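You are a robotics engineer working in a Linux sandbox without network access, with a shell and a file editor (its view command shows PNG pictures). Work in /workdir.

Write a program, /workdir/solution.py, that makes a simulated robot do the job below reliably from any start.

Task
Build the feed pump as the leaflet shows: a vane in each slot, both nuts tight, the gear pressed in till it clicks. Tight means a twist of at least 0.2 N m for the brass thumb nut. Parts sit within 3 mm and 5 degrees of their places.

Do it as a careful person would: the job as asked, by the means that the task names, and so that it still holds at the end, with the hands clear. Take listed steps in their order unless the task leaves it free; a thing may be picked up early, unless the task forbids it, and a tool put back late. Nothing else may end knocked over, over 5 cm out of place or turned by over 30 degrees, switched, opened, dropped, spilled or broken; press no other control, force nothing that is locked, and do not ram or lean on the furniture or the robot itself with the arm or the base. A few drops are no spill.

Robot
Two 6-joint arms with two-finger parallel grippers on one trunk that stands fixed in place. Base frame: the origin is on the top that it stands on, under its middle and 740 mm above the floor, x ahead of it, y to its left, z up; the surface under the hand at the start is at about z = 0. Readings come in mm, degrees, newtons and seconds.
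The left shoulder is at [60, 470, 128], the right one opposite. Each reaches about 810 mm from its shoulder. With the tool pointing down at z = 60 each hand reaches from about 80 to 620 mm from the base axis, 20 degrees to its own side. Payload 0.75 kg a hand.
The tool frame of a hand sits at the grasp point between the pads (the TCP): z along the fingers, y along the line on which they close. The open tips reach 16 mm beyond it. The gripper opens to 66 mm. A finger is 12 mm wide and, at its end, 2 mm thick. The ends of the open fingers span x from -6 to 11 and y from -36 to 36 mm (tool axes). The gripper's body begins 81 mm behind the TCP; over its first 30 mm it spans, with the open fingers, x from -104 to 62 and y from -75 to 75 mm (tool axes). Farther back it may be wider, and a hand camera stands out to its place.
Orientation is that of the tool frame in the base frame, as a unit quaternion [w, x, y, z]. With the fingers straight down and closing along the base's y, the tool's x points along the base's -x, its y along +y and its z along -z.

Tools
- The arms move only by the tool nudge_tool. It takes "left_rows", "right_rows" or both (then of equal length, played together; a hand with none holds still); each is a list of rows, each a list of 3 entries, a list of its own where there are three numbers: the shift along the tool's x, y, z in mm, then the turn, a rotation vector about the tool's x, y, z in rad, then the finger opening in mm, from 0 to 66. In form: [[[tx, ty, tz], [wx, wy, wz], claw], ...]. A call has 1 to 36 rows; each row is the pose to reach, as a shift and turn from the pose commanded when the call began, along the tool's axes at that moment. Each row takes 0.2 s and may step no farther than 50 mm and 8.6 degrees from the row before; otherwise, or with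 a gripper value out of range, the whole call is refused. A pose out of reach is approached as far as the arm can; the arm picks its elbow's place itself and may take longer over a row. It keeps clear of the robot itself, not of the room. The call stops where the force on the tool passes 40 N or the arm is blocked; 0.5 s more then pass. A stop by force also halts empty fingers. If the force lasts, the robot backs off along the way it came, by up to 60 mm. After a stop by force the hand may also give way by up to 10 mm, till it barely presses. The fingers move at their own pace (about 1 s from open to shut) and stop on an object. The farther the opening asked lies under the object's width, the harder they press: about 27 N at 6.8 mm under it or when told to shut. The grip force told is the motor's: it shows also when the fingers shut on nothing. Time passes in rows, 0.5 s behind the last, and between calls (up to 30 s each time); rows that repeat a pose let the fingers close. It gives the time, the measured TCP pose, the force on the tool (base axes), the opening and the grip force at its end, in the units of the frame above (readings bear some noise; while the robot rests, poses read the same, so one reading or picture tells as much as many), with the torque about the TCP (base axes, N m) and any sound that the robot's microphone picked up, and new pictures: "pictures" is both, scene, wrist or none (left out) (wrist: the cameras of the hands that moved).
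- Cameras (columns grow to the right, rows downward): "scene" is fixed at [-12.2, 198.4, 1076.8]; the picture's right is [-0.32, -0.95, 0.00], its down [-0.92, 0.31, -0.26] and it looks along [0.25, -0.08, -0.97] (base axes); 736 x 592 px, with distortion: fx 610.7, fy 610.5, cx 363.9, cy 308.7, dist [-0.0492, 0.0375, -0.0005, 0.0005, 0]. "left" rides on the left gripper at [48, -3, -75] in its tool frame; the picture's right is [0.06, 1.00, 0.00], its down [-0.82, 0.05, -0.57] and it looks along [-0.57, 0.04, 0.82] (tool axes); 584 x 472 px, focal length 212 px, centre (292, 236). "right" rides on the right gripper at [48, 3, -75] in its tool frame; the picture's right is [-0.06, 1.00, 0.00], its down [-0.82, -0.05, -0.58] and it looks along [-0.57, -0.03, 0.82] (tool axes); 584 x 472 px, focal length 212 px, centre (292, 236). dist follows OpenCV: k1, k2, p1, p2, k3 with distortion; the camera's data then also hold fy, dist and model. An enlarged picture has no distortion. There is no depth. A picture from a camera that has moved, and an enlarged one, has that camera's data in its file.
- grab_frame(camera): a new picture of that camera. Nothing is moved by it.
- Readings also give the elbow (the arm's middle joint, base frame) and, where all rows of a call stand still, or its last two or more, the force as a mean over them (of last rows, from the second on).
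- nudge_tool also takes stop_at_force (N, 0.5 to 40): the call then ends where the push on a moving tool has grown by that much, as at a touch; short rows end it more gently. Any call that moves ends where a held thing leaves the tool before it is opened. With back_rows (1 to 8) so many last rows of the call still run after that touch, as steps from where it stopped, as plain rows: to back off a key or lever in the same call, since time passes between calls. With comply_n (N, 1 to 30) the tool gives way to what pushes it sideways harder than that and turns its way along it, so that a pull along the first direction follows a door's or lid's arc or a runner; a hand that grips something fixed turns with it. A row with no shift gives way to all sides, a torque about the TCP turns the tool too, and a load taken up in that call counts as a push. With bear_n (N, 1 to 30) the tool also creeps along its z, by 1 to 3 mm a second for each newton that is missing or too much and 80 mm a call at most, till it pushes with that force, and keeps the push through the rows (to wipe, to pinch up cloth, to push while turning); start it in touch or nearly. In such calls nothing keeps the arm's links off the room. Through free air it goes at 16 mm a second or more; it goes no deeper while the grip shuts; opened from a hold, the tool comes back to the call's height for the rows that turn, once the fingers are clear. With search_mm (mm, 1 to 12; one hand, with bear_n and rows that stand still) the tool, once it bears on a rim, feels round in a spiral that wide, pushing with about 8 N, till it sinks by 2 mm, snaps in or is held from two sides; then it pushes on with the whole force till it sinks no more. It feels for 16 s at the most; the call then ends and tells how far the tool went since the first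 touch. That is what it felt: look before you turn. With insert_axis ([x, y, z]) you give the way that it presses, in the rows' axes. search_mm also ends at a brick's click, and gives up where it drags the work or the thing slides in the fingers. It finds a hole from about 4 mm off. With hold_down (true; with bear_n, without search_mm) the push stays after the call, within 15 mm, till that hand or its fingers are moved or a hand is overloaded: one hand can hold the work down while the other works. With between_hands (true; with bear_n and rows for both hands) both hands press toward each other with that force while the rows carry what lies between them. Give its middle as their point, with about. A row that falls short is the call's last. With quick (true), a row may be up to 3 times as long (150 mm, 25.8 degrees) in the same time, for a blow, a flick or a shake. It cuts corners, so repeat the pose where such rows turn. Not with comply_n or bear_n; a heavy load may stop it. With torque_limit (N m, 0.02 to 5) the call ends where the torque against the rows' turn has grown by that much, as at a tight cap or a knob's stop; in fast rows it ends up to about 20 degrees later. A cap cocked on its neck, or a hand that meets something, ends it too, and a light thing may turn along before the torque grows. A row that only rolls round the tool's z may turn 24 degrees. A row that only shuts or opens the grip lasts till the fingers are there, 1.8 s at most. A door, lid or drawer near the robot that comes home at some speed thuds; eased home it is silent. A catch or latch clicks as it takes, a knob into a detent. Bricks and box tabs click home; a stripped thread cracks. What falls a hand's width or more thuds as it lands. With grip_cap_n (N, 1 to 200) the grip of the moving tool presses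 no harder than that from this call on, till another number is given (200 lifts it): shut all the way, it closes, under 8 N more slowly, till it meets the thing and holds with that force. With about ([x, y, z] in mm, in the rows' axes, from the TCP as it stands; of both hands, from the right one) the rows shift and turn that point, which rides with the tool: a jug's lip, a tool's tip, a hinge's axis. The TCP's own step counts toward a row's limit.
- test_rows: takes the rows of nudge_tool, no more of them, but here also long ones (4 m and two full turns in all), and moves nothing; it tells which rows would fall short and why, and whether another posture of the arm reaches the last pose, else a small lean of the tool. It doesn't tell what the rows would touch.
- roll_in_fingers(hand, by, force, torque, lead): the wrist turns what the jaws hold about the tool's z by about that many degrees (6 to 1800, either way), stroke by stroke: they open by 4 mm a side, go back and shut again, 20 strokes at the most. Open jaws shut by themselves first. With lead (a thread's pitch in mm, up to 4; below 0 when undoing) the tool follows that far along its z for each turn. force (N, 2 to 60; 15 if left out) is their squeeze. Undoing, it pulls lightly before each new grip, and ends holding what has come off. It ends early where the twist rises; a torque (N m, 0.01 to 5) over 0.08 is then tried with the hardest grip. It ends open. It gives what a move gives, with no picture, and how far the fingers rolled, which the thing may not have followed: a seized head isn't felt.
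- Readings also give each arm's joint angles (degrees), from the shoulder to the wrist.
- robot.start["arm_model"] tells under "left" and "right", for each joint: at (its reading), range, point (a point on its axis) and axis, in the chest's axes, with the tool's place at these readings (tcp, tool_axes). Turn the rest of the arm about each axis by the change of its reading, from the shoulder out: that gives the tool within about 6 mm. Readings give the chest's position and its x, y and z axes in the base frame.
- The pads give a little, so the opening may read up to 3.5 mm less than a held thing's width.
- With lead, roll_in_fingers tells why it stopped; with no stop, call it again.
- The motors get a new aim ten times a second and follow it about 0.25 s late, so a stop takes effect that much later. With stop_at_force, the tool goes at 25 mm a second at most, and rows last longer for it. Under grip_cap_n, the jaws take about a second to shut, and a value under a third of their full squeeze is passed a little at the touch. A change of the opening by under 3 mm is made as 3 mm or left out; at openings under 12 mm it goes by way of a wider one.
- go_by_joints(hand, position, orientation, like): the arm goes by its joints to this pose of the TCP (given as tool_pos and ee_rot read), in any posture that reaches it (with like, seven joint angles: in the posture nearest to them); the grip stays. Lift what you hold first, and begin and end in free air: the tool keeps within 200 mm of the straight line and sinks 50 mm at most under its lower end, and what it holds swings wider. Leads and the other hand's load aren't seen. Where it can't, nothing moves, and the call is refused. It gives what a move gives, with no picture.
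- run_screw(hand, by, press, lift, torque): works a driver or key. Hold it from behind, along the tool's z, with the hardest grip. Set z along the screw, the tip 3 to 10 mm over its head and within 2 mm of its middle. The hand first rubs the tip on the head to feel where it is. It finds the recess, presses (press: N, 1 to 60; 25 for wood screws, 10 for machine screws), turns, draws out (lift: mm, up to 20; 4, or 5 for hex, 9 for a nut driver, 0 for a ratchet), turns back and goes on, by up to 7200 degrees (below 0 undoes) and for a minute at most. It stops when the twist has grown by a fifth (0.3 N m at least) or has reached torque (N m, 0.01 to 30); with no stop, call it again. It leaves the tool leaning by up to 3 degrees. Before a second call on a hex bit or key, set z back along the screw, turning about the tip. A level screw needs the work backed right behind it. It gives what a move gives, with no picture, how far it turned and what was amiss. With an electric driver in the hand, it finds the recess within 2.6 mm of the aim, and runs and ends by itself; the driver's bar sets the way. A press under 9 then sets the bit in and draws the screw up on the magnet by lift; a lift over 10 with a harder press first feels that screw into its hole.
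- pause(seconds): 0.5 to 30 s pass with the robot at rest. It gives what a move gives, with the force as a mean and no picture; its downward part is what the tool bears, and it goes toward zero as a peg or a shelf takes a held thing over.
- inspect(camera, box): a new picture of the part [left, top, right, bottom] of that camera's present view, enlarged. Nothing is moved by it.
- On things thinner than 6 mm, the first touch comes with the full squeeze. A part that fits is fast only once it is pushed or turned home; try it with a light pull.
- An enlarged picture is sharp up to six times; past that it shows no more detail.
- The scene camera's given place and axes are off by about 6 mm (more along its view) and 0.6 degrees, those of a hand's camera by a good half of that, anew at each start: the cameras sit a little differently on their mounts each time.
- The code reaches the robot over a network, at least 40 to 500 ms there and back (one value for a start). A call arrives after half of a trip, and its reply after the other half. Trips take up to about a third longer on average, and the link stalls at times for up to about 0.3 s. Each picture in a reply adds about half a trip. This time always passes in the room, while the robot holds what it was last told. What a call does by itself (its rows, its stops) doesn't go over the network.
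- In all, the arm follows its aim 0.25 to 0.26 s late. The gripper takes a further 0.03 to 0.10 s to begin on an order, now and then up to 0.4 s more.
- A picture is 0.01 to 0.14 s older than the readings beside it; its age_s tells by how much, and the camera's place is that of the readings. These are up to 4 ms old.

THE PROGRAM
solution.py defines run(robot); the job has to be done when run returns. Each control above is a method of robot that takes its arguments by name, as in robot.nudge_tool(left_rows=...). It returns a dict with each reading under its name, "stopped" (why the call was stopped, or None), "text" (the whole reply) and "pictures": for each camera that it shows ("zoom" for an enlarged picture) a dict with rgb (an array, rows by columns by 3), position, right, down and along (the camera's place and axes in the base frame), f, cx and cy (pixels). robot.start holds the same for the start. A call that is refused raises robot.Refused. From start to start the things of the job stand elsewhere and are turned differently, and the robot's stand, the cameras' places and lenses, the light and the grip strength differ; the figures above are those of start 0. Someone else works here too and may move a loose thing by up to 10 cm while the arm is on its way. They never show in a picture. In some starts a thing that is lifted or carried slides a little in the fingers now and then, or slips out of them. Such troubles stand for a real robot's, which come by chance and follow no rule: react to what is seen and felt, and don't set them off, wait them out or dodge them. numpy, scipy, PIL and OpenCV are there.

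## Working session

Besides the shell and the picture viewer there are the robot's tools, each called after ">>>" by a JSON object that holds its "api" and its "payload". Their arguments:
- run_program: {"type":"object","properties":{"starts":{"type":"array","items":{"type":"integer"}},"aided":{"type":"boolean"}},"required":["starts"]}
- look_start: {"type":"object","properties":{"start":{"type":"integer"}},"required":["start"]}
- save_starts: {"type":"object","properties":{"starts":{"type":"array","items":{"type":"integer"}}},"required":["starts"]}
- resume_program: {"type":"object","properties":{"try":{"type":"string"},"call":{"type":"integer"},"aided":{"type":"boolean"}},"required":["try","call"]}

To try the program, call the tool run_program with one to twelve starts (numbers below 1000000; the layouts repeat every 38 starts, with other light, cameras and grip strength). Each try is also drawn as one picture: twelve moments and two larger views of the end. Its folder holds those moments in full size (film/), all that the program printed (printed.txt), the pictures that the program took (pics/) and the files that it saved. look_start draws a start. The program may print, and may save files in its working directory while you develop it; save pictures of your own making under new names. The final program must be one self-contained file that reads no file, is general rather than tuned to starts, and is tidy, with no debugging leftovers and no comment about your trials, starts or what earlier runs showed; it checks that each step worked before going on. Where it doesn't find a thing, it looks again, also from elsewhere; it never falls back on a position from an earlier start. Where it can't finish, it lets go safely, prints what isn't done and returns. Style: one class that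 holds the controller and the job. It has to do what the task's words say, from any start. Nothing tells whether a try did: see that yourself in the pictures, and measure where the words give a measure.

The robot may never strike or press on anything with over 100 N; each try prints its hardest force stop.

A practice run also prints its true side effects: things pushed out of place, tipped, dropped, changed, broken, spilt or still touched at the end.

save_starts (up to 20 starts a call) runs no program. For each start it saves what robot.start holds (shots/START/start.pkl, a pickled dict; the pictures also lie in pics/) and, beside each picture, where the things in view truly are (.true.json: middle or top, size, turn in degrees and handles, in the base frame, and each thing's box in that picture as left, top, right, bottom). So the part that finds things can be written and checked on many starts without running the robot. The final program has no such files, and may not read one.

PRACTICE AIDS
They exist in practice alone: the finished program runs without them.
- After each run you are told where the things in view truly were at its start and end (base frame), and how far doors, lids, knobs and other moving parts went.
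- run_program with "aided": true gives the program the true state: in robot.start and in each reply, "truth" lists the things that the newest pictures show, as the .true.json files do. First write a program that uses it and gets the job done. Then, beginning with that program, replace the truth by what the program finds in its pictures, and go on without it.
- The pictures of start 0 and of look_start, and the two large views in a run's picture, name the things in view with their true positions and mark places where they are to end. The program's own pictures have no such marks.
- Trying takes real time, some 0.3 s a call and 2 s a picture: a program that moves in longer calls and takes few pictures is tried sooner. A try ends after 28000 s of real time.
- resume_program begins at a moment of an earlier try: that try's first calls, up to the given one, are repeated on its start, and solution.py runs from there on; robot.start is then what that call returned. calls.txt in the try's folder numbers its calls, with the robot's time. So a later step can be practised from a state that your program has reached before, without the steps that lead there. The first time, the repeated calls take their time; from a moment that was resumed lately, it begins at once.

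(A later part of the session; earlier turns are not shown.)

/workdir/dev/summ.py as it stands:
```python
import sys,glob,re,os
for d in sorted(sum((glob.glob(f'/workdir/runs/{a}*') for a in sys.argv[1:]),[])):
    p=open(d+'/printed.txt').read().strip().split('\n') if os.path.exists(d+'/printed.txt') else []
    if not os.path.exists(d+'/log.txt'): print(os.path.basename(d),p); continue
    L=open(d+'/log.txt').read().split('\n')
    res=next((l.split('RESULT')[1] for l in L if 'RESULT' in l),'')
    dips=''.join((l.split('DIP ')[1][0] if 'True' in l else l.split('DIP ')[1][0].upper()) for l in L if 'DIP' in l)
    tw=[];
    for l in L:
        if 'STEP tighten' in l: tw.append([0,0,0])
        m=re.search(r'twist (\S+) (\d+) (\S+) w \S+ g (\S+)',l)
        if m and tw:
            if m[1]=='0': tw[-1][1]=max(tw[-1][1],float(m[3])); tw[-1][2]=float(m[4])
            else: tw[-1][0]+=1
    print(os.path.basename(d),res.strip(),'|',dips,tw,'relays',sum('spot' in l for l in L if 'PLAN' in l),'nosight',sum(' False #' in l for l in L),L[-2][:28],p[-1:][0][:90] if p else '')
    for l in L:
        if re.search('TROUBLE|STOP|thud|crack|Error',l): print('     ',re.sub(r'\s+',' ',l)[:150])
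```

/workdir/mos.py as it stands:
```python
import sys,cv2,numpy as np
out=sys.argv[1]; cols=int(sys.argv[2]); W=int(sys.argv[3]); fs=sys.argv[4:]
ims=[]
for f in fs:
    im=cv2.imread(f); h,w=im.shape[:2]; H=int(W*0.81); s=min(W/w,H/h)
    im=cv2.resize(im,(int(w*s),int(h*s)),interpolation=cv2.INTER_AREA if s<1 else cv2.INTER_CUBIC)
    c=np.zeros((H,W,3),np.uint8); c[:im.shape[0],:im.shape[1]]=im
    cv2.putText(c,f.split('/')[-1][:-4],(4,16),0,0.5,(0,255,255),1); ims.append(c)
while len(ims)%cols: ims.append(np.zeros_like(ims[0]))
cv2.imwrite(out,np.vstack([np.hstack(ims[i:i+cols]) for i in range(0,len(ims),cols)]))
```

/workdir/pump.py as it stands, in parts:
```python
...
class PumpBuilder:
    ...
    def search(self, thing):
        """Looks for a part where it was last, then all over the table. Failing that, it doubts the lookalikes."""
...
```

```bash
cd /workdir && python dev/summ.py 036
```

```text
036_start104 layout 28 err 4.3 7.9 | p [] relays 0 nosight 0 [192 t425 r303] END Giving up, as the plate is nowhere to be seen. Not done: fit a plate, fit a liner, fit a r
       STOP 74 nudge_tool stopped in row 4 (left hand): the held thing left the tool; the commanded pose is now the measured one
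      [74 t129 r116] TROUBLE RuntimeError('the plate slipped out')
      [192 t425 r303] TROUBLE LookupError('the plate is nowhere to be seen')
036_start110 layout 34 err 4.7 6.8 | plrvvvvcnng [[14, 0.29, 33.1], [12, 0, 0], [1, 0, 0], [3, 0.3, 33.1]] relays 3 nosight 3 [642 t1397 r1277] END The pump is built.
       STOP 529 nudge_tool stopped in row 12 (left hand): the held thing left the tool; the commanded pose is now the measured one
      [530 t1163 r1029] TROUBLE RuntimeError('stopped in row 12 (left hand): the held thing left the tool; the commanded pose is now the measured one')
       STOP 543 nudge_tool stopped in row 10 (left hand): the held thing left the tool; the commanded pose is now the measured one
      [544 t1197 r1060] TROUBLE RuntimeError('stopped in row 10 (left hand): the held thing left the tool; the commanded pose is now the measured one')
036_start111 layout 35 err 5.1 6.5 | plrvvvvcnng [[16, 0.32, 25.9], [13, 0, 0], [1, 0.31, 26.3]] relays 6 nosight 5 [672 t1345 r1256] END The pump is built.
       STOP 559 nudge_tool stopped in row 10 (left hand): the held thing left the tool; the commanded pose is now the measured one
      [560 t1128 r1074] TROUBLE RuntimeError('stopped in row 10 (left hand): the held thing left the tool; the commanded pose is now the measured one')
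      [625 t1262 r1199] TROUBLE RuntimeError('the gear is not where it was')
036_start113 layout 37 err 9.9 13.3 | plrvVVvvVvVVVVvvcnng [[13, 0.34, 33.2], [12, 0, 0], [1, 0.27, 32.5], [0, 0, 0], [0, 0, 0], [1, 0.38, 33.2]] relays 3 nosight 4 [772 t1376 r1359] END The pump is built.
      [396 t615 r568] TROUBLE RuntimeError('the vane does not go in')
       STOP 635 nudge_tool stopped in row 10 (left hand): the held thing left the tool; the commanded pose is now the measured one
      [636 t1102 r1147] TROUBLE RuntimeError('stopped in row 10 (left hand): the held thing left the tool; the commanded pose is now the measured one')
       STOP 660 nudge_tool stopped in row 10 (left hand): the held thing left the tool; the commanded pose is now the measured one
      [661 t1150 r1215] TROUBLE RuntimeError('stopped in row 10 (left hand): the held thing left the tool; the commanded pose is now the measured one')
       STOP 672 nudge_tool stopped in row 7 (left hand): the held thing left the tool; the commanded pose is now the measured one
      [673 t1172 r1228] TROUBLE RuntimeError('stopped in row 7 (left hand): the held thing left the tool; the commanded pose is now the measured one')
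       STOP 685 nudge_tool stopped in row 10 (left hand): the held thing left the tool; the commanded pose is now the measured one
      [686 t1195 r1241] TROUBLE RuntimeError('stopped in row 10 (left hand): the held thing left the tool; the commanded pose is now the measured one')
036_start77 layout 1 err 12.2 14.2 | plrvvv [] relays 13 nosight 1 [547 t840 r621] END Giving up, as it went wrong too often. Not done: fit a vane, fit a cover, fit a nut, fit a
      [273 t431 r360] TROUBLE RuntimeError('the fingers did not get hold of the vane')
      [298 t469 r384] TROUBLE RuntimeError('the fingers did not get hold of the vane')
      [322 t506 r405] TROUBLE RuntimeError('the fingers did not get hold of the vane')
      [347 t544 r428] TROUBLE RuntimeError('the fingers did not get hold of the vane')
      [371 t581 r449] TROUBLE RuntimeError('the fingers did not get hold of the vane')
      [395 t618 r472] TROUBLE RuntimeError('the fingers did not get hold of the vane')
      [419 t656 r496] TROUBLE RuntimeError('the fingers did not get hold of the vane')
      [443 t688 r519] TROUBLE RuntimeError('the fingers did not get hold of the vane')
      [469 t722 r546] TROUBLE RuntimeError('the fingers did not get hold of the vane')
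      [495 t762 r570] TROUBLE RuntimeError('the fingers did not get hold of the vane')
      [520 t795 r590] TROUBLE RuntimeError('the fingers did not get hold of the vane')
      [543 t827 r615] TROUBLE RuntimeError('the fingers did not get hold of the vane')
036_start78 layout 2 err 5.6 10.7 MISS block [254.0, 116.0, 41.0] 999 | plrvvv [] relays 14 nosight 22 [436 t923 r739] END Giving up, as it went wrong too often. Not done: fit a vane, fit a cover, fit a nut, fit a
      [320 t608 r457] TROUBLE RuntimeError('the fingers did not get hold of the vane')
      [329 t632 r481] TROUBLE RuntimeError('the vane is not where it was')
      [339 t659 r505] TROUBLE RuntimeError('the vane is not where it was')
      [348 t684 r527] TROUBLE RuntimeError('the vane is not where it was')
      [358 t712 r551] TROUBLE RuntimeError('the vane is not where it was')
      [367 t738 r571] TROUBLE RuntimeError('the vane is not where it was')
      [377 t765 r597] TROUBLE RuntimeError('the vane is not where it was')
      [388 t794 r624] TROUBLE RuntimeError('the vane is not where it was')
      [399 t823 r653] TROUBLE RuntimeError('the vane is not where it was')
      [410 t852 r680] TROUBLE RuntimeError('the vane is not where it was')
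      [421 t881 r706] TROUBLE RuntimeError('the vane is not where it was')
      [432 t910 r733] TROUBLE RuntimeError('the vane is not where it was')
036_start81 layout 5 err 5.0 5.6 | plrvvvvcnng [[13, 0.32, 28.9], [12, 0.24, 29.1], [1, 0.33, 29.3]] relays 8 nosight 5 [739 t1360 r1308] END The pump is built.
      [279 t455 r370] TROUBLE RuntimeError('the fingers did not get hold of the vane')
      [295 t491 r399] TROUBLE RuntimeError('the fingers did not get hold of the vane')
      [338 t585 r469] TROUBLE RuntimeError('the fingers did not get hold of the vane')
      [352 t624 r505] TROUBLE RuntimeError('the fingers did not get hold of the vane')
      [562 t1023 r956] TROUBLE RuntimeError('the nut is not where it was')
       STOP 665 nudge_tool stopped in row 11 (left hand): the held thing left the tool; the commanded pose is now the measured one
      [666 t1243 r1229] TROUBLE RuntimeError('stopped in row 11 (left hand): the held thing left the tool; the commanded pose is now the measured one')
036_start85 layout 9 err 3.9 6.8 | plrvvvVVVVVvcnng [[12, 0, 0], [0, 0, 0], [0, 0, 0], [1, 0.31, 32.6], [12, 0.34, 32.9]] relays 4 nosight 9 [766 t1428 r1298] END The pump is built.
       STOP 106 nudge_tool stopped in row 5 (left hand): the held thing left the tool; the commanded pose is now the measured one
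      [106 t186 r150] TROUBLE RuntimeError('the liner slipped out')
       STOP 428 nudge_tool stopped in row 7 (left hand): the held thing left the tool; the commanded pose is now the measured one
      [428 t731 r566] TROUBLE RuntimeError('the nut slipped out')
       STOP 501 nudge_tool stopped in row 10 (left hand): the held thing left the tool; the commanded pose is now the measured one
      [502 t898 r816] TROUBLE RuntimeError('stopped in row 10 (left hand): the held thing left the tool; the commanded pose is now the measured one')
       STOP 516 nudge_tool stopped in row 8 (left hand): the held thing left the tool; the commanded pose is now the measured one
      [517 t929 r835] TROUBLE RuntimeError('stopped in row 8 (left hand): the held thing left the tool; the commanded pose is now the measured one')
       STOP 533 nudge_tool stopped in row 7 (left hand): the held thing left the tool; the commanded pose is now the measured one
      [534 t961 r856] TROUBLE RuntimeError('stopped in row 7 (left hand): the held thing left the tool; the commanded pose is now the measured one')
      [597 t1089 r970] TROUBLE RuntimeError('the nut is not where it was')
036_start92 layout 16 err 7.7 12.0 | plrvvvvcnng [[12, 0, 0], [1, 0.32, 33.2], [13, 0.34, 33.2]] relays 1 nosight 5 [545 t1024 r933] END The pump is built.
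       STOP 368 nudge_tool stopped in row 7 (left hand): the held thing left the tool; the commanded pose is now the measured one
      [369 t666 r583] TROUBLE RuntimeError('stopped in row 7 (left hand): the held thing left the tool; the commanded pose is now the measured one')
036_start94 layout 18 err 6.5 14.4 | plrvvvVvcnng [[14, 0.27, 27.9], [14, 0.32, 27.7], [15, 0.28, 27.7]] relays 0 nosight 8 [637 t1246 r1256] END The pump is built.
       STOP 418 nudge_tool stopped in row 5 (right hand): the held thing left the tool; the commanded pose is now the measured one
      [419 t772 r720] TROUBLE RuntimeError('stopped in row 5 (right hand): the held thing left the tool; the commanded pose is now the measured one')
036_start97 layout 21 err 7.5 12.3 | plRrvvvvvvvVVVVVVVvvvcnng [[14, 0.38, 33.2], [12, 0, 0], [0, 0, 0], [1, 0.37, 33.2]] relays 4 nosight 5 [849 t1561 r1460] END The pump is built.
      [364 t594 r566] TROUBLE RuntimeError('the vane does not go in')
       STOP 758 nudge_tool stopped in row 10 (left hand): the held thing left the tool; the commanded pose is now the measured one
      [759 t1400 r1345] TROUBLE RuntimeError('stopped in row 10 (left hand): the held thing left the tool; the commanded pose is now the measured one')
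       STOP 775 nudge_tool stopped in row 6 (left hand): the held thing left the tool; the commanded pose is now the measured one
      [776 t1432 r1361] TROUBLE RuntimeError('stopped in row 6 (left hand): the held thing left the tool; the commanded pose is now the measured one')
036_start99 layout 23 err 4.9 9.0 | plrvvVVVVVVVVvvvvvvvvcnng [[13, 0.3, 29.5], [13, 0.31, 28.6]] relays 1 nosight 6 [752 t1196 r1211] END The pump is built.
      [96 t148 r144] TROUBLE RuntimeError('the liner is not where it was')
      [332 t491 r426] TROUBLE RuntimeError('the vane does not go in')
      [446 t647 r576] TROUBLE RuntimeError('the vane does not go in')
```

```bash
cd /workdir && awk '/STEP tighten/{f=1} f' runs/036_start113/log.txt | cut -c1-170 | sed -n '1,150p' | grep -v "settle True 0" | head -130
```

```text
[525 t842 r786] STEP tighten
[527 t847 r791] sight l cover True #187 score 0.84 seen 0.72 inn [-0.24 -0.03  0.43  0.26  1.03  0.12] at [ 0.3 -0.3 57.   0. ]
[527 t847 r791] sight l block True #188 score 0.62 seen 0.49 inn [ 0.16 -0.36 -4.44  1.29  1.14  0.13] at [295.7  87.8  -0.2 -87.4]
[528 t847 r792] sight l nut True #189 score 0.80 seen 1.00 inn [-0.14  0.27  1.45 -0.1  -0.2   0.  ] at [-37.6  -0.2  74.4  90. ]
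[532 t855 r797]    lower True 3 21.0 -> [ 0.4 -0.1 -0.2] [-1.4, 0.9, 0.0] 
[533 t859 r807]    twist 22.5 180 0.05 w 24.8 g 14.8
[535 t865 r821]    twist 22.5 180 0.03 w 25.0 g 14.9
[537 t872 r833]    twist 22.5 180 0.05 w 25.0 g 14.8
[539 t878 r844]    twist 22.5 180 0.04 w 25.0 g 15.5
[541 t884 r855]    twist 22.5 180 0.03 w 25.2 g 15.7
[543 t891 r866]    twist 22.5 180 0.05 w 25.2 g 15.4
[545 t898 r877]    twist 22.5 180 0.05 w 25.2 g 15.9
[547 t904 r887]    twist 22.5 180 0.05 w 25.2 g 15.8
[549 t911 r900]    twist 22.5 180 0.06 w 25.2 g 15.3
[551 t917 r913]    twist 22.5 180 0.07 w 25.2 g 16.0
[553 t924 r926]    twist 22.5 180 0.03 w 25.2 g 15.6
[555 t930 r939]    twist 22.5 180 0.02 w 25.2 g 15.4
[557 t936 r949]    twist 22.5 180 0.13 w 24.7 g 14.4
[559 t941 r951] settle True 1 [0.09 0.8  0.45] -> [ 0.34  0.36  0.29  0.06 -0.02  0.  ]
[560 t943 r954]    twist 0 0 0.0 w 24.5 g 33.0
[561 t944 r957]    twist 0 4 0.2 w 24.5 g 32.4
[562 t946 r960]    twist 0 4 0.29 w 24.5 g 33.2
[563 t948 r963]    twist 0 4 0.26 w 24.5 g 32.8
[564 t949 r966]    twist 0 4 0.26 w 24.5 g 32.9
[565 t951 r969]    twist 0 4 0.17 w 24.5 g 33.1
[566 t953 r972]    twist 0 4 0.18 w 24.3 g 32.4
[567 t954 r975]    twist 0 4 0.21 w 24.5 g 32.7
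[568 t956 r978]    twist 0 4 0.25 w 24.5 g 32.9
[569 t958 r981]    twist 0 4 0.34 w 24.5 g 33.2
[574 t964 r986] sight l cover True #190 score 0.82 seen 0.73 inn [-0.55  0.35  0.31  0.05  0.91 -0.06] at [ 0.2 -0.4 57.  -0. ]
[574 t964 r986] sight l block True #191 score 0.52 seen 0.66 inn [ 0.2   0.52  0.73  0.05 -0.25 -0.19] at [295.3  88.3  -0.2 -87.5]
[575 t964 r987] sight l nut True #192 score 0.81 seen 1.00 inn [ 0.21 -0.34  0.45  0.17 -0.23  0.  ] at [-37.3  -0.1  67.    0. ]
[575 t964 r987] seated nut True
[575 t964 r987] CHECKPOINT 15
[575 t964 r987] STEP fit_part nut
[575 t964 r988] PLAN nut left cost 2.5 pick 1.7 lean 10 open 42 from [376. -26.   0.] direct 1.1s
[577 t971 r991] sight l nut True #193 score 0.82 seen 1.00 inn [ 1.03  0.53  1.57  0.02 -0.31 -0.  ] at [376.3 -25.3   0.    4.1]
[579 t974 r993] sight l nut True #194 score 0.81 seen 1.00 inn [ 0.03  0.21  0.04  0.11 -0.34 -0.  ] at [376.3 -25.3   0.    5.4]
[581 t978 r995]    lower True 2 20.7 -> [ 0.4 -0.1  1.7] [-1.7, 2.6, -0.3] 
[582 t979 r996] settle True 1 [ 0.35 -0.13  1.66] -> [ 0.07  0.09 -0.67 -0.14 -0.17 -0.15]
[583 t980 r997] closed 24.5
[586 t986 r1002] sight l cover True #195 score 0.77 seen 0.62 inn [ 0.05 -0.23 -0.26  0.4   0.31  0.41] at [ 0.3 -0.4 57.   0.1]
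[586 t986 r1002] sight l block True #196 score 0.80 seen 0.34 inn [-0.04 -0.17 -2.16  0.45  0.42 -0.12] at [295.3  88.3  -0.2 -87.4]
[588 t988 r1004] held nut True #197 score 0.79/0.79 seen 0.86 change [ 0.25  0.01  0.27 -0.14  0.1   0.03] w 24.5
[589 t988 r1005] sight l cover True #198 score 0.76 seen 0.58 inn [0.4  0.02 0.37 0.68 0.19 0.31] at [ 0.3 -0.4 57.   0.1]
[589 t988 r1005] sight l block True #199 score 0.73 seen 0.26 inn [ 0.75  0.65  0.77  0.3  -0.56 -0.19] at [295.3  88.2  -0.2 -87.4]
[591 t990 r1007] sight l cover True #200 score 0.79 seen 0.56 inn [-0.07  0.13 -0.01  0.79  0.29  0.36] at [ 0.4 -0.4 57.   0.1]
[591 t990 r1007] sight l block True #201 score 0.82 seen 0.19 inn [ 0.7   0.64  0.38  0.31 -0.61 -0.22] at [295.3  88.2  -0.2 -87.4]
[592 t992 r1008] settle True 1 [ 0.64  0.27 -0.48] -> [ 0.24 -0.01 -0.5  -0.25 -0.22 -0.  ]
[593 t994 r1010]    lower True 1 10.5 -> [ 0.6 -0.4  0.1] [1.0, -0.2, -0.9] swing
[593 t994 r1010] DIP nut True [ 0.7  -0.26 -6.08] r 480 l out -1.0
[593 t994 r1010]    lower True 0 1.6 -> [ 0.6 -0.4 -1.6] [1.0, -0.2, -0.9] 
[598 t999 r1016] sight l cover True #202 score 0.82 seen 0.54 inn [-0.27 -0.12  0.27  0.87  0.56  0.23] at [ 0.4 -0.4 57.   0.2]
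[598 t999 r1016] sight l block True #203 score 0.69 seen 0.24 inn [0.06 0.45 0.25 0.23 0.07 0.14] at [295.3  88.2  -0.2 -87.4]
[599 t999 r1017] sight l nut True #204 score 0.82 seen 1.00 inn [-0.27  0.04  0.57  0.04 -0.35 -0.  ] at [37.1 -0.2 74.3 90. ]
[599 t999 r1017] seated nut True
[599 t999 r1017] CHECKPOINT 16
[599 t999 r1017] STEP tighten
[601 t1005 r1021] sight l cover True #205 score 0.76 seen 0.61 inn [ 0.19 -0.31  0.39 -0.02  0.78 -0.22] at [ 0.4 -0.4 57.   0.1]
[601 t1005 r1021] sight l block True #206 score 0.74 seen 0.34 inn [ 0.03  0.38 -0.62  0.39  0.68  0.03] at [295.3  88.1  -0.2 -87.4]
[602 t1005 r1021] sight l nut True #207 score 0.80 seen 1.00 inn [ 0.11 -0.09  0.52 -0.23 -0.05  0.  ] at [37.1 -0.2 74.3 90. ]
[605 t1011 r1024]    lower True 2 22.3 -> [-0.6 -0.3 -2.2] [0.6, -0.2, -0.7] 
[606 t1012 r1025] settle True 1 [-0.64 -0.32 -2.18] -> [ 0.3  -0.17 -0.61 -0.18 -0.11 -0.17]
[607 t1015 r1030]    twist 22.5 180 0.04 w 24.8 g 15.3
[609 t1022 r1039]    twist 22.5 180 0.08 w 24.8 g 14.7
[611 t1027 r1041] settle True 1 [ 0.81  0.03 -0.79] -> [ 0.61  0.21 -0.81 -0.15 -0.08  0.36]
[612 t1030 r1048]    twist 22.5 180 0.03 w 24.8 g 14.9
[616 t1038 r1052] settle True 3 [-0.61  1.14 -0.82] -> [-0.58 -0.29  0.52 -0.12  0.16 -0.1 ]
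[617 t1041 r1059]    twist 22.5 180 0.02 w 24.8 g 15.4
[619 t1048 r1069]    twist 22.5 180 0.0 w 24.8 g 15.5
[621 t1054 r1078]    twist 22.5 180 0.04 w 24.8 g 15.2
[623 t1061 r1087]    twist 22.5 180 0.04 w 24.8 g 15.6
[625 t1068 r1096]    twist 22.5 180 0.06 w 24.8 g 14.9
[627 t1074 r1105]    twist 22.5 180 0.05 w 24.8 g 15.4
[629 t1081 r1115]    twist 22.5 180 0.03 w 24.8 g 14.5
[631 t1087 r1124]    twist 22.5 180 0.03 w 24.8 g 15.0
[633 t1094 r1137]    twist 22.5 180 0.04 w 24.8 g 14.8
   STOP 635 nudge_tool stopped in row 10 (left hand): the held thing left the tool; the commanded pose is now the measured one
[636 t1102 r1147] TROUBLE RuntimeError('stopped in row 10 (left hand): the held thing left the tool; the commanded pose is now the measured one')
[636 t1102 r1147] CHECKPOINT 17
[639 t1106 r1150] STEP tighten
[641 t1112 r1155] sight l cover True #208 score 0.77 seen 0.60 inn [ 1.57 -3.42 -0.05 -0.17  0.79 -0.6 ] at [ 0.4 -0.4 57.   0.1]
[641 t1112 r1155] sight l block True #209 score 0.80 seen 0.40 inn [ 0.38  0.25 -0.28 -0.27 -0.04 -0.01] at [296.8  84.9  -0.2 -88.1]
[642 t1112 r1155] sight l nut True #210 score 0.78 seen 1.00 inn [ 0.12 -0.15 -3.41  0.16 -0.17  0.  ] at [37.2 -0.2 67.6  0. ]
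[645 t1119 r1159]    lower True 2 21.9 -> [ 0.4 -1.3 -2. ] [-0.5, 1.6, -1.4] 
[646 t1120 r1160] settle True 1 [ 0.36 -1.27 -2.02] -> [-0.26  0.05 -1.2   0.2   0.13  0.01]
[647 t1124 r1169]    twist 22.5 180 0.15 w 24.8 g 14.2
[649 t1128 r1175]    twist 0 0 0.04 w 24.7 g 32.7
[650 t1130 r1178]    twist 0 4 0.26 w 24.7 g 33.2
[651 t1132 r1181]    twist 0 4 0.27 w 24.8 g 32.8
[652 t1133 r1183]    twist 0 4 0.25 w 24.8 g 33.2
[653 t1135 r1187]    twist 0 4 0.15 w 24.7 g 33.2
[654 t1137 r1191]    twist 0 4 0.11 w 24.7 g 32.8
[655 t1138 r1195]    twist 0 4 0.23 w 24.5 g 33.2
[656 t1140 r1198]    twist 0 4 0.26 w 24.5 g 32.8
[657 t1142 r1202]    twist 0 4 0.23 w 24.5 g 33.0
[658 t1143 r1206]    twist 0 4 0.17 w 24.5 g 32.5
   STOP 660 nudge_tool stopped in row 10 (left hand): the held thing left the tool; the commanded pose is now the measured one
[661 t1150 r1215] TROUBLE RuntimeError('stopped in row 10 (left hand): the held thing left the tool; the commanded pose is now the measured one')
[661 t1150 r1215] CHECKPOINT 18
[664 t1154 r1216] STEP tighten
[666 t1161 r1220] sight l cover True #211 score 0.64 seen 0.63 inn [-1.07 -0.55 -0.83  0.83 -0.77 -1.07] at [ 0.5 -0.4 57.   0.1]
[666 t1161 r1220] sight l block True #212 score 0.78 seen 0.36 inn [-0.04  0.28 -0.41 -0.11  0.1   0.12] at [295.8  84.5  -0.2 -89.1]
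[667 t1161 r1221] sight l nut True #213 score 0.80 seen 1.00 inn [ 0.09 -0.   -3.61  0.14 -0.99  0.  ] at [37.2 -0.4 67.5  0. ]
[669 t1165 r1222] settle True 1 [-1.51 -0.29  0.36] -> [ 0.15 -0.25  1.48 -0.24  0.03 -0.11]
[671 t1168 r1223]    lower True 2 20.5 -> [ 0.3 -0.7 -1.2] [-0.9, 2.9, -0.3] 
   STOP 672 nudge_tool stopped in row 7 (left hand): the held thing left the tool; the commanded pose is now the measured one
[673 t1172 r1228] TROUBLE RuntimeError('stopped in row 7 (left hand): the held thing left the tool; the commanded pose is now the measured one')
[673 t1172 r1228] CHECKPOINT 19
[676 t1176 r1229] STEP tighten
[678 t1182 r1232] sight l cover True #214 score 0.83 seen 0.62 inn [ 1.63 -3.61  0.26  0.3   0.59 -0.84] at [ 0.5 -0.4 57.   0.1]
[678 t1182 r1233] sight l block True #215 score 0.80 seen 0.36 inn [ 0.34  0.19 -0.33 -0.16 -0.07  0.08] at [297.4  80.8  -0.2 -90. ]
[679 t1182 r1233] sight l nut True #216 score 0.76 seen 1.00 inn [ 0.29  0.06 -3.08  0.23 -0.43  0.  ] at [37.2 -0.3 68.   0. ]
[683 t1189 r1236]    lower True 3 22.3 -> [ 1.2 -1.3  0.2] [-0.7, 2.5, -1.6] 
[684 t1191 r1236] settle True 1 [ 1.15 -1.33  0.17] -> [ 0.35  0.06  0.1   0.18  0.16 -0.03]
   STOP 685 nudge_tool stopped in row 10 (left hand): the held thing left the tool; the commanded pose is now the measured one
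[686 t1195 r1241] TROUBLE RuntimeError('stopped in row 10 (left hand): the held thing left the tool; the commanded pose is now the measured one')
[686 t1195 r1241] CHECKPOINT 20
[689 t1199 r1243] STEP tighten
```

```bash
cd /workdir && for r in 97 99 113 85; do echo == $r; grep -E "DIP (vane|rotor)|PLAN vane|seated vane|TROUBLE|held vane" runs/036_start$r/log.txt | cut -c1-150 | sed 's/  */ /g' | head -62; done
```

```text
== 97
[138 t252 r218] DIP rotor False [-3.2 -2.43 0.92] r 244 l out -0.76
[152 t272 r234] DIP rotor True [-0.03 0.47 -5.32] r 241 l out -0.75
[158 t278 r240] PLAN vane left cost 2.5 pick 0.8 lean 10 open 21 from [464. 111. 0.] direct 0.8s
[171 t304 r256] held vane True #82 score 0.69/0.86 seen 0.79 change [ 5.54 0.21 7.71 -0.99 -4.13 -1.8 ] w 4.0
[176 t311 r262] DIP vane True [ 1.18 0.17 -6.37] r 259 l out -1.0
[181 t319 r271] held vane True #85 score 0.71/0.72 seen 0.81 change [-0.02 0.31 0. -0.75 -0.01 1.34] w 4.0
[191 t334 r282] DIP vane True [-0.68 -0.03 -4.45] r 261 l out -1.0
[197 t343 r292] held vane True #88 score 0.61/0.69 seen 0.96 change [ 4.01 -0.04 3.14 0.43 -0.06 0.33] w 4.0
[203 t352 r298] DIP vane True [-0.99 0.35 -5.85] r 264 l out -1.0
[210 t364 r312] held vane True #91 score 0.54/0.63 seen 1.00 change [ 1.19 0.04 -1.12 -0.46 -6.61 0.78] w 4.0
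[220 t379 r324] DIP vane True [-0.84 0.88 -5.49] r 271 l out -1.0
[227 t391 r337] held vane True #94 score 0.61/0.67 seen 1.00 change [-1.04 0.12 -0.6 -0.35 0.66 -0.66] w 4.0
[235 t402 r345] DIP vane True [-0.67 -0.04 -5.33] r 269 l out -1.0
[241 t412 r356] held vane True #97 score 0.66/0.69 seen 1.00 change [-0.8 0.07 -0.23 -0.18 0.2 0.03] w 4.0
[247 t420 r363] DIP vane True [-0.72 -0.51 -5.84] r 266 l out -1.0
[253 t430 r374] held vane True #100 score 0.57/0.70 seen 1.00 change [ 4.75 -0.02 -4.22 1.36 -8.65 1.3 ] w 4.0
[260 t440 r382] DIP vane True [-1.91 0.53 -4.59] r 280 l out -1.0
[268 t451 r395] seated vane False
[271 t455 r398] seated vane True
[271 t455 r398] PLAN vane left cost 7.6 pick 5.1 lean 20 open 21 from [355. -88. -0.] direct 0.8s
[288 t489 r416] held vane True #111 score 0.67/0.83 seen 0.51 change [ 1.04 -0.17 -4.49 0.06 -4.28 -0.32] w 4.0
[299 t505 r443] DIP vane False [-4.02 -0.3 4.82] r 229 l out -1.0
[302 t509 r446] held vane True #114 score 0.90 seen 0.50 change [ 0.29 0.07 -0.54 -0.12 0.57 0.08] w 4.0
[314 t527 r478] DIP vane False [-5.37 0.13 4.57] r 231 l out -1.0
[317 t531 r482] held vane True #117 score 0.85 seen 0.53 change [ 0.08 0.1 0.29 -0.51 -0.69 0.13] w 4.0
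[322 t537 r492] DIP vane False [-4.55 0.49 4.83] r 230 l out -1.0
[325 t541 r498] held vane True #120 score 0.86 seen 0.51 change [ 0.09 -0.03 -0.24 0.02 0.42 0.55] w 4.0
[330 t547 r509] DIP vane False [-4.78 0.12 4.45] r 231 l out -1.0
[333 t551 r513] held vane True #123 score 0.84 seen 0.52 change [-0.25 -0.02 0.72 0.32 -0.9 -0.31] w 4.0
[341 t562 r527] DIP vane False [-4.43 -0.02 4.23] r 230 l out -1.0
[344 t566 r532] held vane True #126 score 0.86 seen 0.52 change [ 0.07 0.03 -0.16 -0.28 0.47 0.06] w 4.0
[350 t574 r544] DIP vane False [-3.95 -0.26 4.92] r 228 l out -1.0
[353 t578 r549] held vane True #129 score 0.76/0.77 seen 0.89 change [ 0.36 -0.1 -0.14 0.29 0.5 1. ] w 4.0
[363 t592 r564] DIP vane False [-4.73 -0.35 3.1 ] r 232 l out -1.0
[364 t594 r566] TROUBLE RuntimeError('the vane does not go in')
[368 t602 r571] held vane True #132 score 0.88 seen 0.53 change [-0.5 0.11 1.17 -0.21 -1.25 -0.97] w 4.0
[383 t624 r593] PLAN vane right cost 0.8 pick 0.0 lean 0 open 21 from [ 333. -119. 0.] ('spot', array([162., 28., 0.]), np.float64(1.0)) 7.3s
[395 t658 r614] held vane True #140 score 0.78/0.87 seen 0.56 change [ 0.25 -0.1 -1.66 0.91 -2.89 -0.34] w 4.0
[411 t690 r638] PLAN vane left cost 0.7 pick 0.0 lean 0 open 21 from [163. 33. 0.] direct 0.2s
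[427 t721 r661] held vane True #148 score 0.89 seen 0.48 change [-0.4 -0.03 0.41 -0. -0.87 -0.31] w 4.0
[434 t731 r677] DIP vane True [-0.71 -0.2 -5.91] r 228 l out -1.0
[441 t740 r685] seated vane True
[441 t740 r688] PLAN vane left cost 4.9 pick 1.7 lean -20 open 28 from [109. 352. 0.] ('spot', array([234., 208., 0.]), np.float64(1.0)) 3.0s
[458 t772 r708] held vane True #155 score 0.94 seen 0.35 change [ 0.17 -0. 0.16 0.03 0.82 -0.09] w 10.9
[471 t794 r728] PLAN vane~1 left cost 12.7 pick 7.1 lean -41 open 28 from [242. 201. 2.] ('spot', array([474., 616., 0.]), np.float64(1.0)) 3.0s
[483 t824 r748] held vane True #160 score 0.93 seen 0.51 change [-0.34 -0.15 0.77 -0.11 0.74 0.31] w 10.9
[498 t849 r768] PLAN vane left cost 1.4 pick 0.4 lean 0 open 21 from [477. 615. 0.] direct 0.1s
[511 t877 r790] held vane True #168 score 0.87 seen 0.44 change [-0.26 0.09 -0.08 0.02 0.35 -0.01] w 4.0
[517 t885 r802] DIP vane True [ 0.01 -0.72 -6.02] r 241 l out -0.14
[524 t894 r817] seated vane True
[524 t894 r818] PLAN vane~1 left cost 27.1 pick 20.8 lean -41 open 20 from [289. 284. 2.] ('spot', array([378., 232., 19.]), np.float64(-1.0)) 1.7s
[538 t928 r841] held vane True #175 score 0.91 seen 0.49 change [ 0.7 0.03 -0.8 -0.08 0.85 -0.43] w 10.9
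[553 t950 r860] PLAN vane left cost 1.5 pick 0.5 lean 0 open 21 from [234. 207. 0.] direct 0.2s
[569 t986 r880] held vane True #185 score 0.80 seen 0.43 change [ 0.01 -0.08 -0.18 0.1 0.89 -0.3 ] w 4.0
[576 t996 r894] DIP vane True [ 0.2 0.43 -5.92] r 239 l out 0.0
[583 t1005 r908] seated vane True
[759 t1400 r1345] TROUBLE RuntimeError('stopped in row 10 (left hand): the held thing left the tool; the commanded pose is now the measured one')
[776 t1432 r1361] TROUBLE RuntimeError('stopped in row 6 (left hand): the held thing left the tool; the commanded pose is now the measured one')
== 99
[96 t148 r144] TROUBLE RuntimeError('the liner is not where it was')
[182 t294 r247] DIP rotor True [ 0.59 0.04 -6.07] r 477 l out -1.0
[188 t300 r253] PLAN vane left cost 2.9 pick 1.0 lean 10 open 21 from [253. -46. -0.] direct 0.8s
[201 t323 r268] held vane True #89 score 0.84 seen 0.42 change [-0.6 -0.09 0.28 0.4 -0.32 -0.41] w 3.9
[211 t335 r277] DIP vane True [ 0.72 0.11 -5.08] r 484 l out -0.75
[218 t343 r284] seated vane True
[218 t343 r285] PLAN vane left cost 5.6 pick 3.0 lean 20 open 21 from [435. -25. -0.] direct 1.3s
[230 t364 r298] held vane True #98 score 0.77/0.62 seen 0.74 change [ 0.25 0.09 -0.3 -0.45 0.17 0.45] w 3.9
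[238 t373 r307] DIP vane True [ 0.33 -0.1 -5.54] r 482 l out -0.67
[244 t379 r311] seated vane True
[244 t379 r312] PLAN vane left cost 10.2 pick 9.5 lean 0 open 21 from [134. -92. 0.] direct 0.5s
[262 t409 r329] held vane True #107 score 0.76/0.84 seen 0.72 change [ 6.93 0.24 -2.39 -0.72 -3.43 -0.26] w 3.9
[269 t418 r340] DIP vane False [-0.9 0.82 3.64] r 472 l out -0.75
[272 t421 r343] held vane True #110 score 0.77/0.84 seen 0.76 change [ 0.37 -0.03 -0.43 -0.32 0.63 -0.79] w 3.9
[280 t431 r356] DIP vane False [-0.77 0.81 3.65] r 472 l out -0.74
[283 t434 r359] held vane True #113 score 0.76/0.81 seen 0.83 change [-0.19 0.47 0.33 -0.25 -0.18 1.56] w 3.9
[289 t441 r368] DIP vane False [-0.89 0.65 3.09] r 471 l out -0.76
[292 t444 r372] held vane True #116 score 0.73/0.80 seen 0.84 change [-0.18 -0.1 -0.02 -0.45 -0.45 -0.21] w 3.9
[302 t456 r384] DIP vane False [-0.68 0.55 2.9 ] r 472 l out -0.76
[305 t459 r387] held vane True #119 score 0.72/0.80 seen 0.79 change [ 0.06 0.62 -0.26 -0.68 0. 1.17] w 3.9
[312 t468 r396] DIP vane False [-1.38 0.62 3.02] r 472 l out -0.77
[315 t471 r400] held vane True #122 score 0.71/0.79 seen 0.80 change [ 4.76 0.29 -2.42 0.46 3.12 0.83] w 3.9
[323 t481 r413] DIP vane False [-0.98 1.37 5.33] r 473 l out -0.78
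[326 t484 r416] held vane True #125 score 0.63/0.70 seen 0.92 change [-0.55 -0.28 -0.33 -0.11 0.33 1.42] w 3.9
[331 t490 r425] DIP vane False [-1.26 0.74 5.43] r 476 l out -0.79
[332 t491 r426] TROUBLE RuntimeError('the vane does not go in')
[336 t498 r431] held vane True #128 score 0.14/0.64 seen 0.40 change [-10.21 -1.11 4.02 0.79 0.27 -3.39] w 3.9
[349 t518 r444] PLAN vane left cost 0.5 pick 0.0 lean 0 open 21 from [212. 98. 0.] direct 0.4s
[362 t540 r458] held vane True #136 score 0.66/0.83 seen 0.76 change [ 7.78 -0.02 -0.78 0.44 0.94 -0.28] w 3.9
[372 t553 r471] DIP vane False [-0.55 -0.96 0.63] r 472 l out -0.65
[375 t556 r474] held vane True #139 score 0.71/0.80 seen 0.93 change [ 3.01 0.14 8.11 -1.13 2.51 -1.47] w 3.9
[381 t563 r480] DIP vane True [ 0.73 0.89 -5.68] r 471 l out -0.67
[386 t570 r493] held vane True #142 score 0.63/0.70 seen 1.00 change [0.45 0.16 0.12 1.64 0.24 3.89] w 3.9
[393 t578 r501] DIP vane True [ 0.82 0.79 -5.67] r 471 l out -0.61
[398 t586 r511] held vane True #145 score 0.57/0.65 seen 1.00 change [ 0.34 -0.4 -0.25 -1.08 -0.16 -7.1 ] w 3.9
[407 t596 r520] DIP vane True [ 0.67 0.24 -4.26] r 474 l out -0.71
[412 t603 r532] held vane True #148 score 0.70/0.72 seen 0.92 change [-2.05 0.25 0.09 0.45 0.29 5.62] w 3.9
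[422 t616 r540] DIP vane True [-0.34 -0.16 -4.38] r 472 l out -0.63
[427 t623 r550] held vane True #151 score 0.68/0.76 seen 1.00 change [ 0.34 0.16 -0.22 -0.69 0.07 -2.62] w 3.9
[433 t630 r555] DIP vane True [ 0.68 0.7 -4.51] r 470 l out -0.66
[438 t636 r564] held vane True #154 score 0.61/0.72 seen 1.00 change [ 6.42 0.8 4.99 0.18 -2.57 0.41] w 3.9
[443 t642 r569] DIP vane True [ 0.12 0.59 -5.7 ] r 478 l out -0.67
[446 t647 r576] TROUBLE RuntimeError('the vane does not go in')
[450 t655 r583] held vane False #157 score 0.11/0.29 seen 0.92 change [0. 0. 0. 0. 0. 0.] w 3.9
[465 t676 r601] PLAN vane left cost 0.4 pick 0.0 lean 0 open 21 from [216. 87. 0.] direct 0.4s
[478 t698 r617] held vane True #166 score 0.88 seen 0.45 change [ 0.26 -0.03 -0.14 0.3 0.37 -0.09] w 3.9
[483 t703 r624] DIP vane True [ 0.25 0.62 -4.77] r 466 l out -0.63
[490 t711 r632] seated vane True
[490 t711 r633] PLAN vane left cost 11.3 pick 9.4 lean -20 open 21 from [441. 4. -0.] direct 0.2s
[507 t742 r656] held vane True #175 score 0.91 seen 0.66 change [-0. -0.01 0.43 0.1 0.2 0.22] w 3.9
[517 t754 r667] DIP vane True [-0.18 -0.24 -6.12] r 469 l out -0.76
[523 t760 r673] seated vane True
== 113
[139 t219 r195] DIP rotor True [-0.06 0.82 -6.33] r 450 l out -0.96
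[145 t225 r201] PLAN vane left cost 2.5 pick 0.9 lean 10 open 21 from [429. 43. 0.] direct 1.1s
[158 t246 r215] held vane True #77 score 0.76/0.84 seen 0.79 change [ 5.89 0.14 5.62 0.13 -4.65 1.29] w 3.7
[168 t260 r225] DIP vane True [ 1.9 -1.07 -6.48] r 465 l out -0.89
[175 t268 r230] seated vane True
[175 t268 r231] PLAN vane left cost 4.4 pick 1.7 lean 20 open 21 from [ 240. -113. -0.] direct 0.5s
[187 t288 r244] held vane True #86 score 0.80 seen 0.43 change [ 0.21 0.02 0.06 -0.26 -0.25 -0.23] w 3.7
[195 t299 r257] DIP vane False [-0.88 0.65 2.37] r 433 l out -0.86
[198 t302 r262] held vane True #89 score 0.81 seen 0.38 change [-0.11 0.05 0.46 -0.16 0.04 -0.21] w 3.7
[209 t316 r278] DIP vane False [-2.16 1.39 1.6 ] r 433 l out -0.86
[212 t319 r282] held vane True #92 score 0.85 seen 0.41 change [ 0.17 -0.1 -1.63 0.59 -0.5 0.79] w 3.7
[218 t327 r292] DIP vane True [ 0.94 -0.16 -5.92] r 431 l out -0.87
[224 t333 r297] seated vane True
[224 t333 r301] PLAN vane right cost 1.3 pick 0.1 lean 0 open 28 from [ 164. -252. -0.] ('spot', array([186., 16., 0.]), np.float64(1.0)) 3.8s
[238 t366 r320] held vane True #99 score 0.82 seen 0.43 change [-0.39 0.01 0.94 0.04 0.34 -0.09] w 10.9
[252 t394 r337] PLAN vane left cost 1.2 pick 0.3 lean 0 open 21 from [186. 18. 0.] direct 0.6s
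[267 t420 r352] held vane True #107 score 0.86 seen 0.44 change [-0.82 -0.17 0.73 1.06 -0.71 -0.24] w 3.7
[272 t426 r358] DIP vane True [ 0.21 1.06 -5.23] r 455 l out -0.52
[279 t434 r367] seated vane True
[279 t434 r370] PLAN vane right cost 1.1 pick 0.1 lean 0 open 28 from [ 194. -178. 0.] ('spot', array([186., 16., 0.]), np.float64(1.0)) 2.3s
[291 t462 r384] held vane True #114 score 0.75/0.73 seen 0.61 change [-0.53 -0.05 0.93 -0.1 0.01 0.49] w 10.9
[304 t489 r399] PLAN vane left cost 1.0 pick 0.1 lean 0 open 21 from [185. 18. -0.] direct 0.2s
[319 t514 r412] held vane True #122 score 0.70/0.83 seen 0.73 change [ 7.94 -0.06 -0.88 0.69 3.69 -0.52] w 3.7
[324 t520 r422] DIP vane False [-0.55 -0.97 2.13] r 445 l out -0.48
[327 t524 r425] held vane True #125 score 0.69/0.81 seen 1.00 change [ 4.7 0.37 8.44 -0.88 -11.89 0.28] w 3.7
[333 t531 r433] DIP vane True [ 0.62 0.07 -4.16] r 450 l out -0.5
[340 t542 r451] held vane True #128 score 0.64/0.83 seen 1.00 change [ 5.4 -0. -4.58 0.12 -1.31 0.19] w 3.7
[347 t551 r466] DIP vane False [-0.17 -1.31 2.7 ] r 453 l out -0.51
[350 t554 r469] held vane True #131 score 0.62/0.75 seen 1.00 change [ 2.8 0.07 0.64 0.14 -0.06 -0.32] w 3.7
[357 t564 r485] DIP vane False [-0.58 -0.76 1.94] r 455 l out -0.52
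[360 t567 r489] held vane True #134 score 0.64/0.77 seen 1.00 change [ 4.19 -0.54 -4.49 0.2 2.96 1.16] w 3.7
[366 t574 r509] DIP vane False [-0.64 -2.08 5.03] r 456 l out -0.51
[369 t578 r514] held vane True #137 score 0.69/0.79 seen 1.00 change [2.92 0.6 7.47 1.15 2.9 1.57] w 3.7
[381 t594 r541] DIP vane False [ 0.52 -1.13 -3.46] r 457 l out -0.51
[384 t598 r546] held vane True #140 score 0.62/0.81 seen 1.00 change [ 2.79 0.61 11.41 -0.48 1.49 0.38] w 3.7
[391 t606 r552] DIP vane True [ 0.4 0.1 -3.97] r 460 l out -0.54
[396 t615 r568] TROUBLE RuntimeError('the vane does not go in')
[400 t624 r574] held vane False #143 score 0.14/0.15 seen 1.00 change [0. 0. 0. 0. 0. 0.] w 3.7
[415 t645 r596] PLAN vane~0 right cost 12.3 pick 3.9 lean -38 open 21 from [172. 14. 6.] ('spot', array([162., -32., 19.]), np.float64(-1.0)) 8.6s
[433 t692 r628] held vane True #150 score 0.86 seen 0.32 change [ 0.46 -0.07 -1.11 -0.37 -1.08 0.2 ] w 3.7
[446 t714 r645] PLAN vane left cost 1.0 pick 0.1 lean 0 open 21 from [164. -29. 0.] direct 0.2s
[459 t743 r668] held vane True #158 score 0.84 seen 0.35 change [-0.08 0.3 0.44 -1.27 -0.77 0.56] w 3.7
[464 t749 r680] DIP vane True [ 0.64 1.15 -7.46] r 439 l out -0.55
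[471 t756 r692] seated vane True
[636 t1102 r1147] TROUBLE RuntimeError('stopped in row 10 (left hand): the held thing left the tool; the commanded pose is now the measured one')
[661 t1150 r1215] TROUBLE RuntimeError('stopped in row 10 (left hand): the held thing left the tool; the commanded pose is now the measured one')
[673 t1172 r1228] TROUBLE RuntimeError('stopped in row 7 (left hand): the held thing left the tool; the commanded pose is now the measured one')
[686 t1195 r1241] TROUBLE RuntimeError('stopped in row 10 (left hand): the held thing left the tool; the commanded pose is now the measured one')
== 85
[106 t186 r150] TROUBLE RuntimeError('the liner slipped out')
[205 t372 r272] DIP rotor True [-0.34 -0.27 -6.3 ] r 200 l out -0.97
[211 t378 r280] PLAN vane left cost 1.0 pick 0.0 lean 0 open 21 from [409. 207. -0.] direct 1.3s
[226 t408 r297] held vane True #82 score 0.90 seen 0.39 change [-0.06 -0.11 -0.09 -0.08 -1.01 0.26] w 3.8
[233 t417 r304] DIP vane True [-0.54 -0.45 -4.41] r 214 l out -0.88
[240 t426 r310] seated vane True
[240 t426 r310] PLAN vane left cost 1.1 pick 0.1 lean 0 open 21 from [313. 224. 0.] direct 0.4s
[255 t458 r327] held vane True #91 score 0.83 seen 0.35 change [-0.05 -0.1 -0.42 0.52 0.55 -0.4 ] w 3.8
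[264 t471 r338] DIP vane True [ 0.11 -0.07 -6.61] r 187 l out -0.84
[270 t477 r345] seated vane True
[270 t477 r345] PLAN vane left cost 1.2 pick 0.2 lean 0 open 21 from [201. 146. 0.] direct 0.3s
[286 t508 r361] held vane True #100 score 0.87 seen 0.35 change [-0.37 -0.18 -0.02 0.55 -0.51 -0.2 ] w 3.8
[294 t519 r368] DIP vane True [ 0.1 -0.38 -4.6 ] r 207 l out -0.58
[301 t528 r374] seated vane True
[301 t528 r374] PLAN vane left cost 4.9 pick 1.9 lean 20 open 21 from [231. -86. -0.] direct 0.1s
[316 t561 r392] held vane True #109 score 0.76/0.77 seen 0.36 change [ 0.05 -0.13 -0.19 -0.03 -0.39 0.34] w 3.8
[325 t574 r410] DIP vane False [-1.95 2.73 1.47] r 192 l out -0.46
[328 t578 r414] held vane True #112 score 0.78/0.75 seen 0.73 change [ 0.04 -0.28 -1.21 0.75 -0.08 0.04] w 3.8
[334 t586 r427] DIP vane False [-2.32 3.89 2.38] r 193 l out -0.45
[337 t590 r431] held vane True #115 score 0.84 seen 0.33 change [ 0.03 0.02 -0.21 -0.21 -0.3 0.17] w 3.8
[346 t603 r446] DIP vane False [-2.2 4.34 2.77] r 194 l out -0.45
[349 t606 r450] held vane True #118 score 0.74/0.74 seen 0.67 change [-0.54 0.14 1.82 -0.03 0.8 0.03] w 3.8
[358 t620 r467] DIP vane False [-1.66 4.54 0.61] r 193 l out -0.44
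[361 t623 r472] held vane True #121 score 0.83 seen 0.33 change [ 0.17 -0.07 -0.73 0.33 -0.29 -0.56] w 3.8
[368 t633 r484] DIP vane False [-1.45 3.96 1.54] r 193 l out -0.43
[371 t636 r489] held vane True #124 score 0.84 seen 0.33 change [-0.07 0.04 0.15 -0.3 0.11 0.26] w 3.8
[380 t649 r506] DIP vane True [-0.59 1.06 -7.42] r 190 l out -0.43
[386 t656 r515] seated vane True
[428 t731 r566] TROUBLE RuntimeError('the nut slipped out')
[502 t898 r816] TROUBLE RuntimeError('stopped in row 10 (left hand): the held thing left the tool; the commanded pose is now the measured one')
[517 t929 r835] TROUBLE RuntimeError('stopped in row 8 (left hand): the held thing left the tool; the commanded pose is now the measured one')
[534 t961 r856] TROUBLE RuntimeError('stopped in row 7 (left hand): the held thing left the tool; the commanded pose is now the measured one')
[597 t1089 r970] TROUBLE RuntimeError('the nut is not where it was')
```

```bash
cd /workdir && python mos.py /tmp/m.png 4 400 runs/036_start97/f082_* runs/036_start97/f085_* runs/036_start97/f088_* runs/036_start97/f111_* runs/036_start99/f107_* runs/036_start99/f136_* runs/036_start99/f139_* runs/036_start99/f166_* runs/036_start113/f077_* runs/036_start113/f122_* runs/036_start113/f125_* runs/036_start113/f140_*
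```

```text
(no output)
```

View /tmp/m.png

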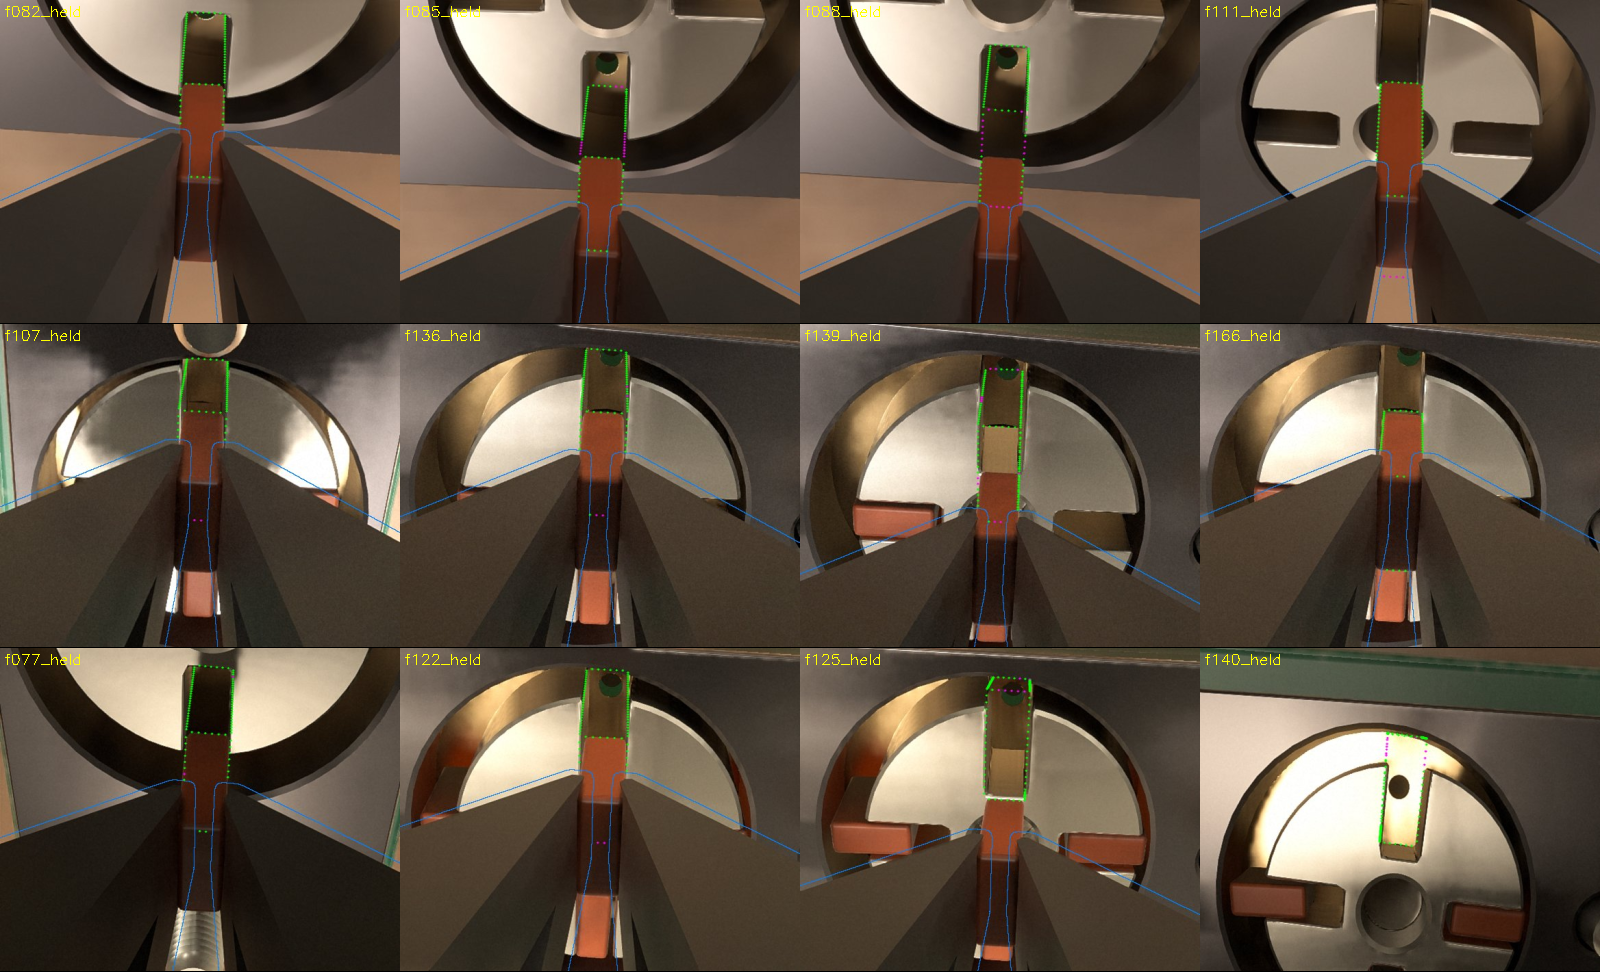

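```bash
cd /workdir && python - <<'E'
import glob,re,numpy as np,collections
n=collections.Counter()
for f in sorted(glob.glob('runs/0[23]*/log.txt')):
    for l in open(f):
        m=re.search(r'held (\w+) (\w+) #(\d+) score (\S+) seen (\S+) change \[(.*?)\]',l)
        if m:
            v=np.array(m[6].split(),float); n[m[1]]+=1
            if m[1]!='vane' and (np.abs(v[:3]).max()>1.6 or np.abs(v[3:]).max()>3 or m[2]=='False'): print(f.split('/')[1],m[1],m[2],m[3],m[4],m[5],v)
print(n)
E
grep -l "slipped out" runs/*/printed.txt | while read f; do echo $f $(grep "slipped out" $f); done
```

```text
020_start70 liner True 18 0.63 0.92 [ 0.11 -0.01  5.93  0.19 -0.43 -0.34]
028_start48 cover True 147 0.62/0.62 0.94 [-0.24  0.02  3.17  0.22 -1.74 -0.03]
029_start48 liner True 73 0.37/0.63 0.91 [ 0.18  0.04  5.64 -0.19  0.41 -0.21]
032_start48 plate True 43 0.16/0.72 0.95 [ 1.22  0.02  4.86 -0.19 -2.11 -0.06]
032_start87 nut True 134 0.77/0.80 0.87 [ 0.43  0.02  0.32 -0.07  4.3  -0.09]
036_start104 plate True 42 0.77/0.76 0.95 [-0.23  0.02  5.57 -0.05 -2.46 -0.13]
Counter({'vane': 146, 'nut': 80, 'liner': 36, 'rotor': 35, 'plate': 25, 'gear': 20, 'cover': 16})
runs/032_start48/printed.txt Setback: the vane slipped out
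runs/036_start104/printed.txt Setback: the plate slipped out
runs/036_start85/printed.txt Setback: the liner slipped out Setback: the nut slipped out
```

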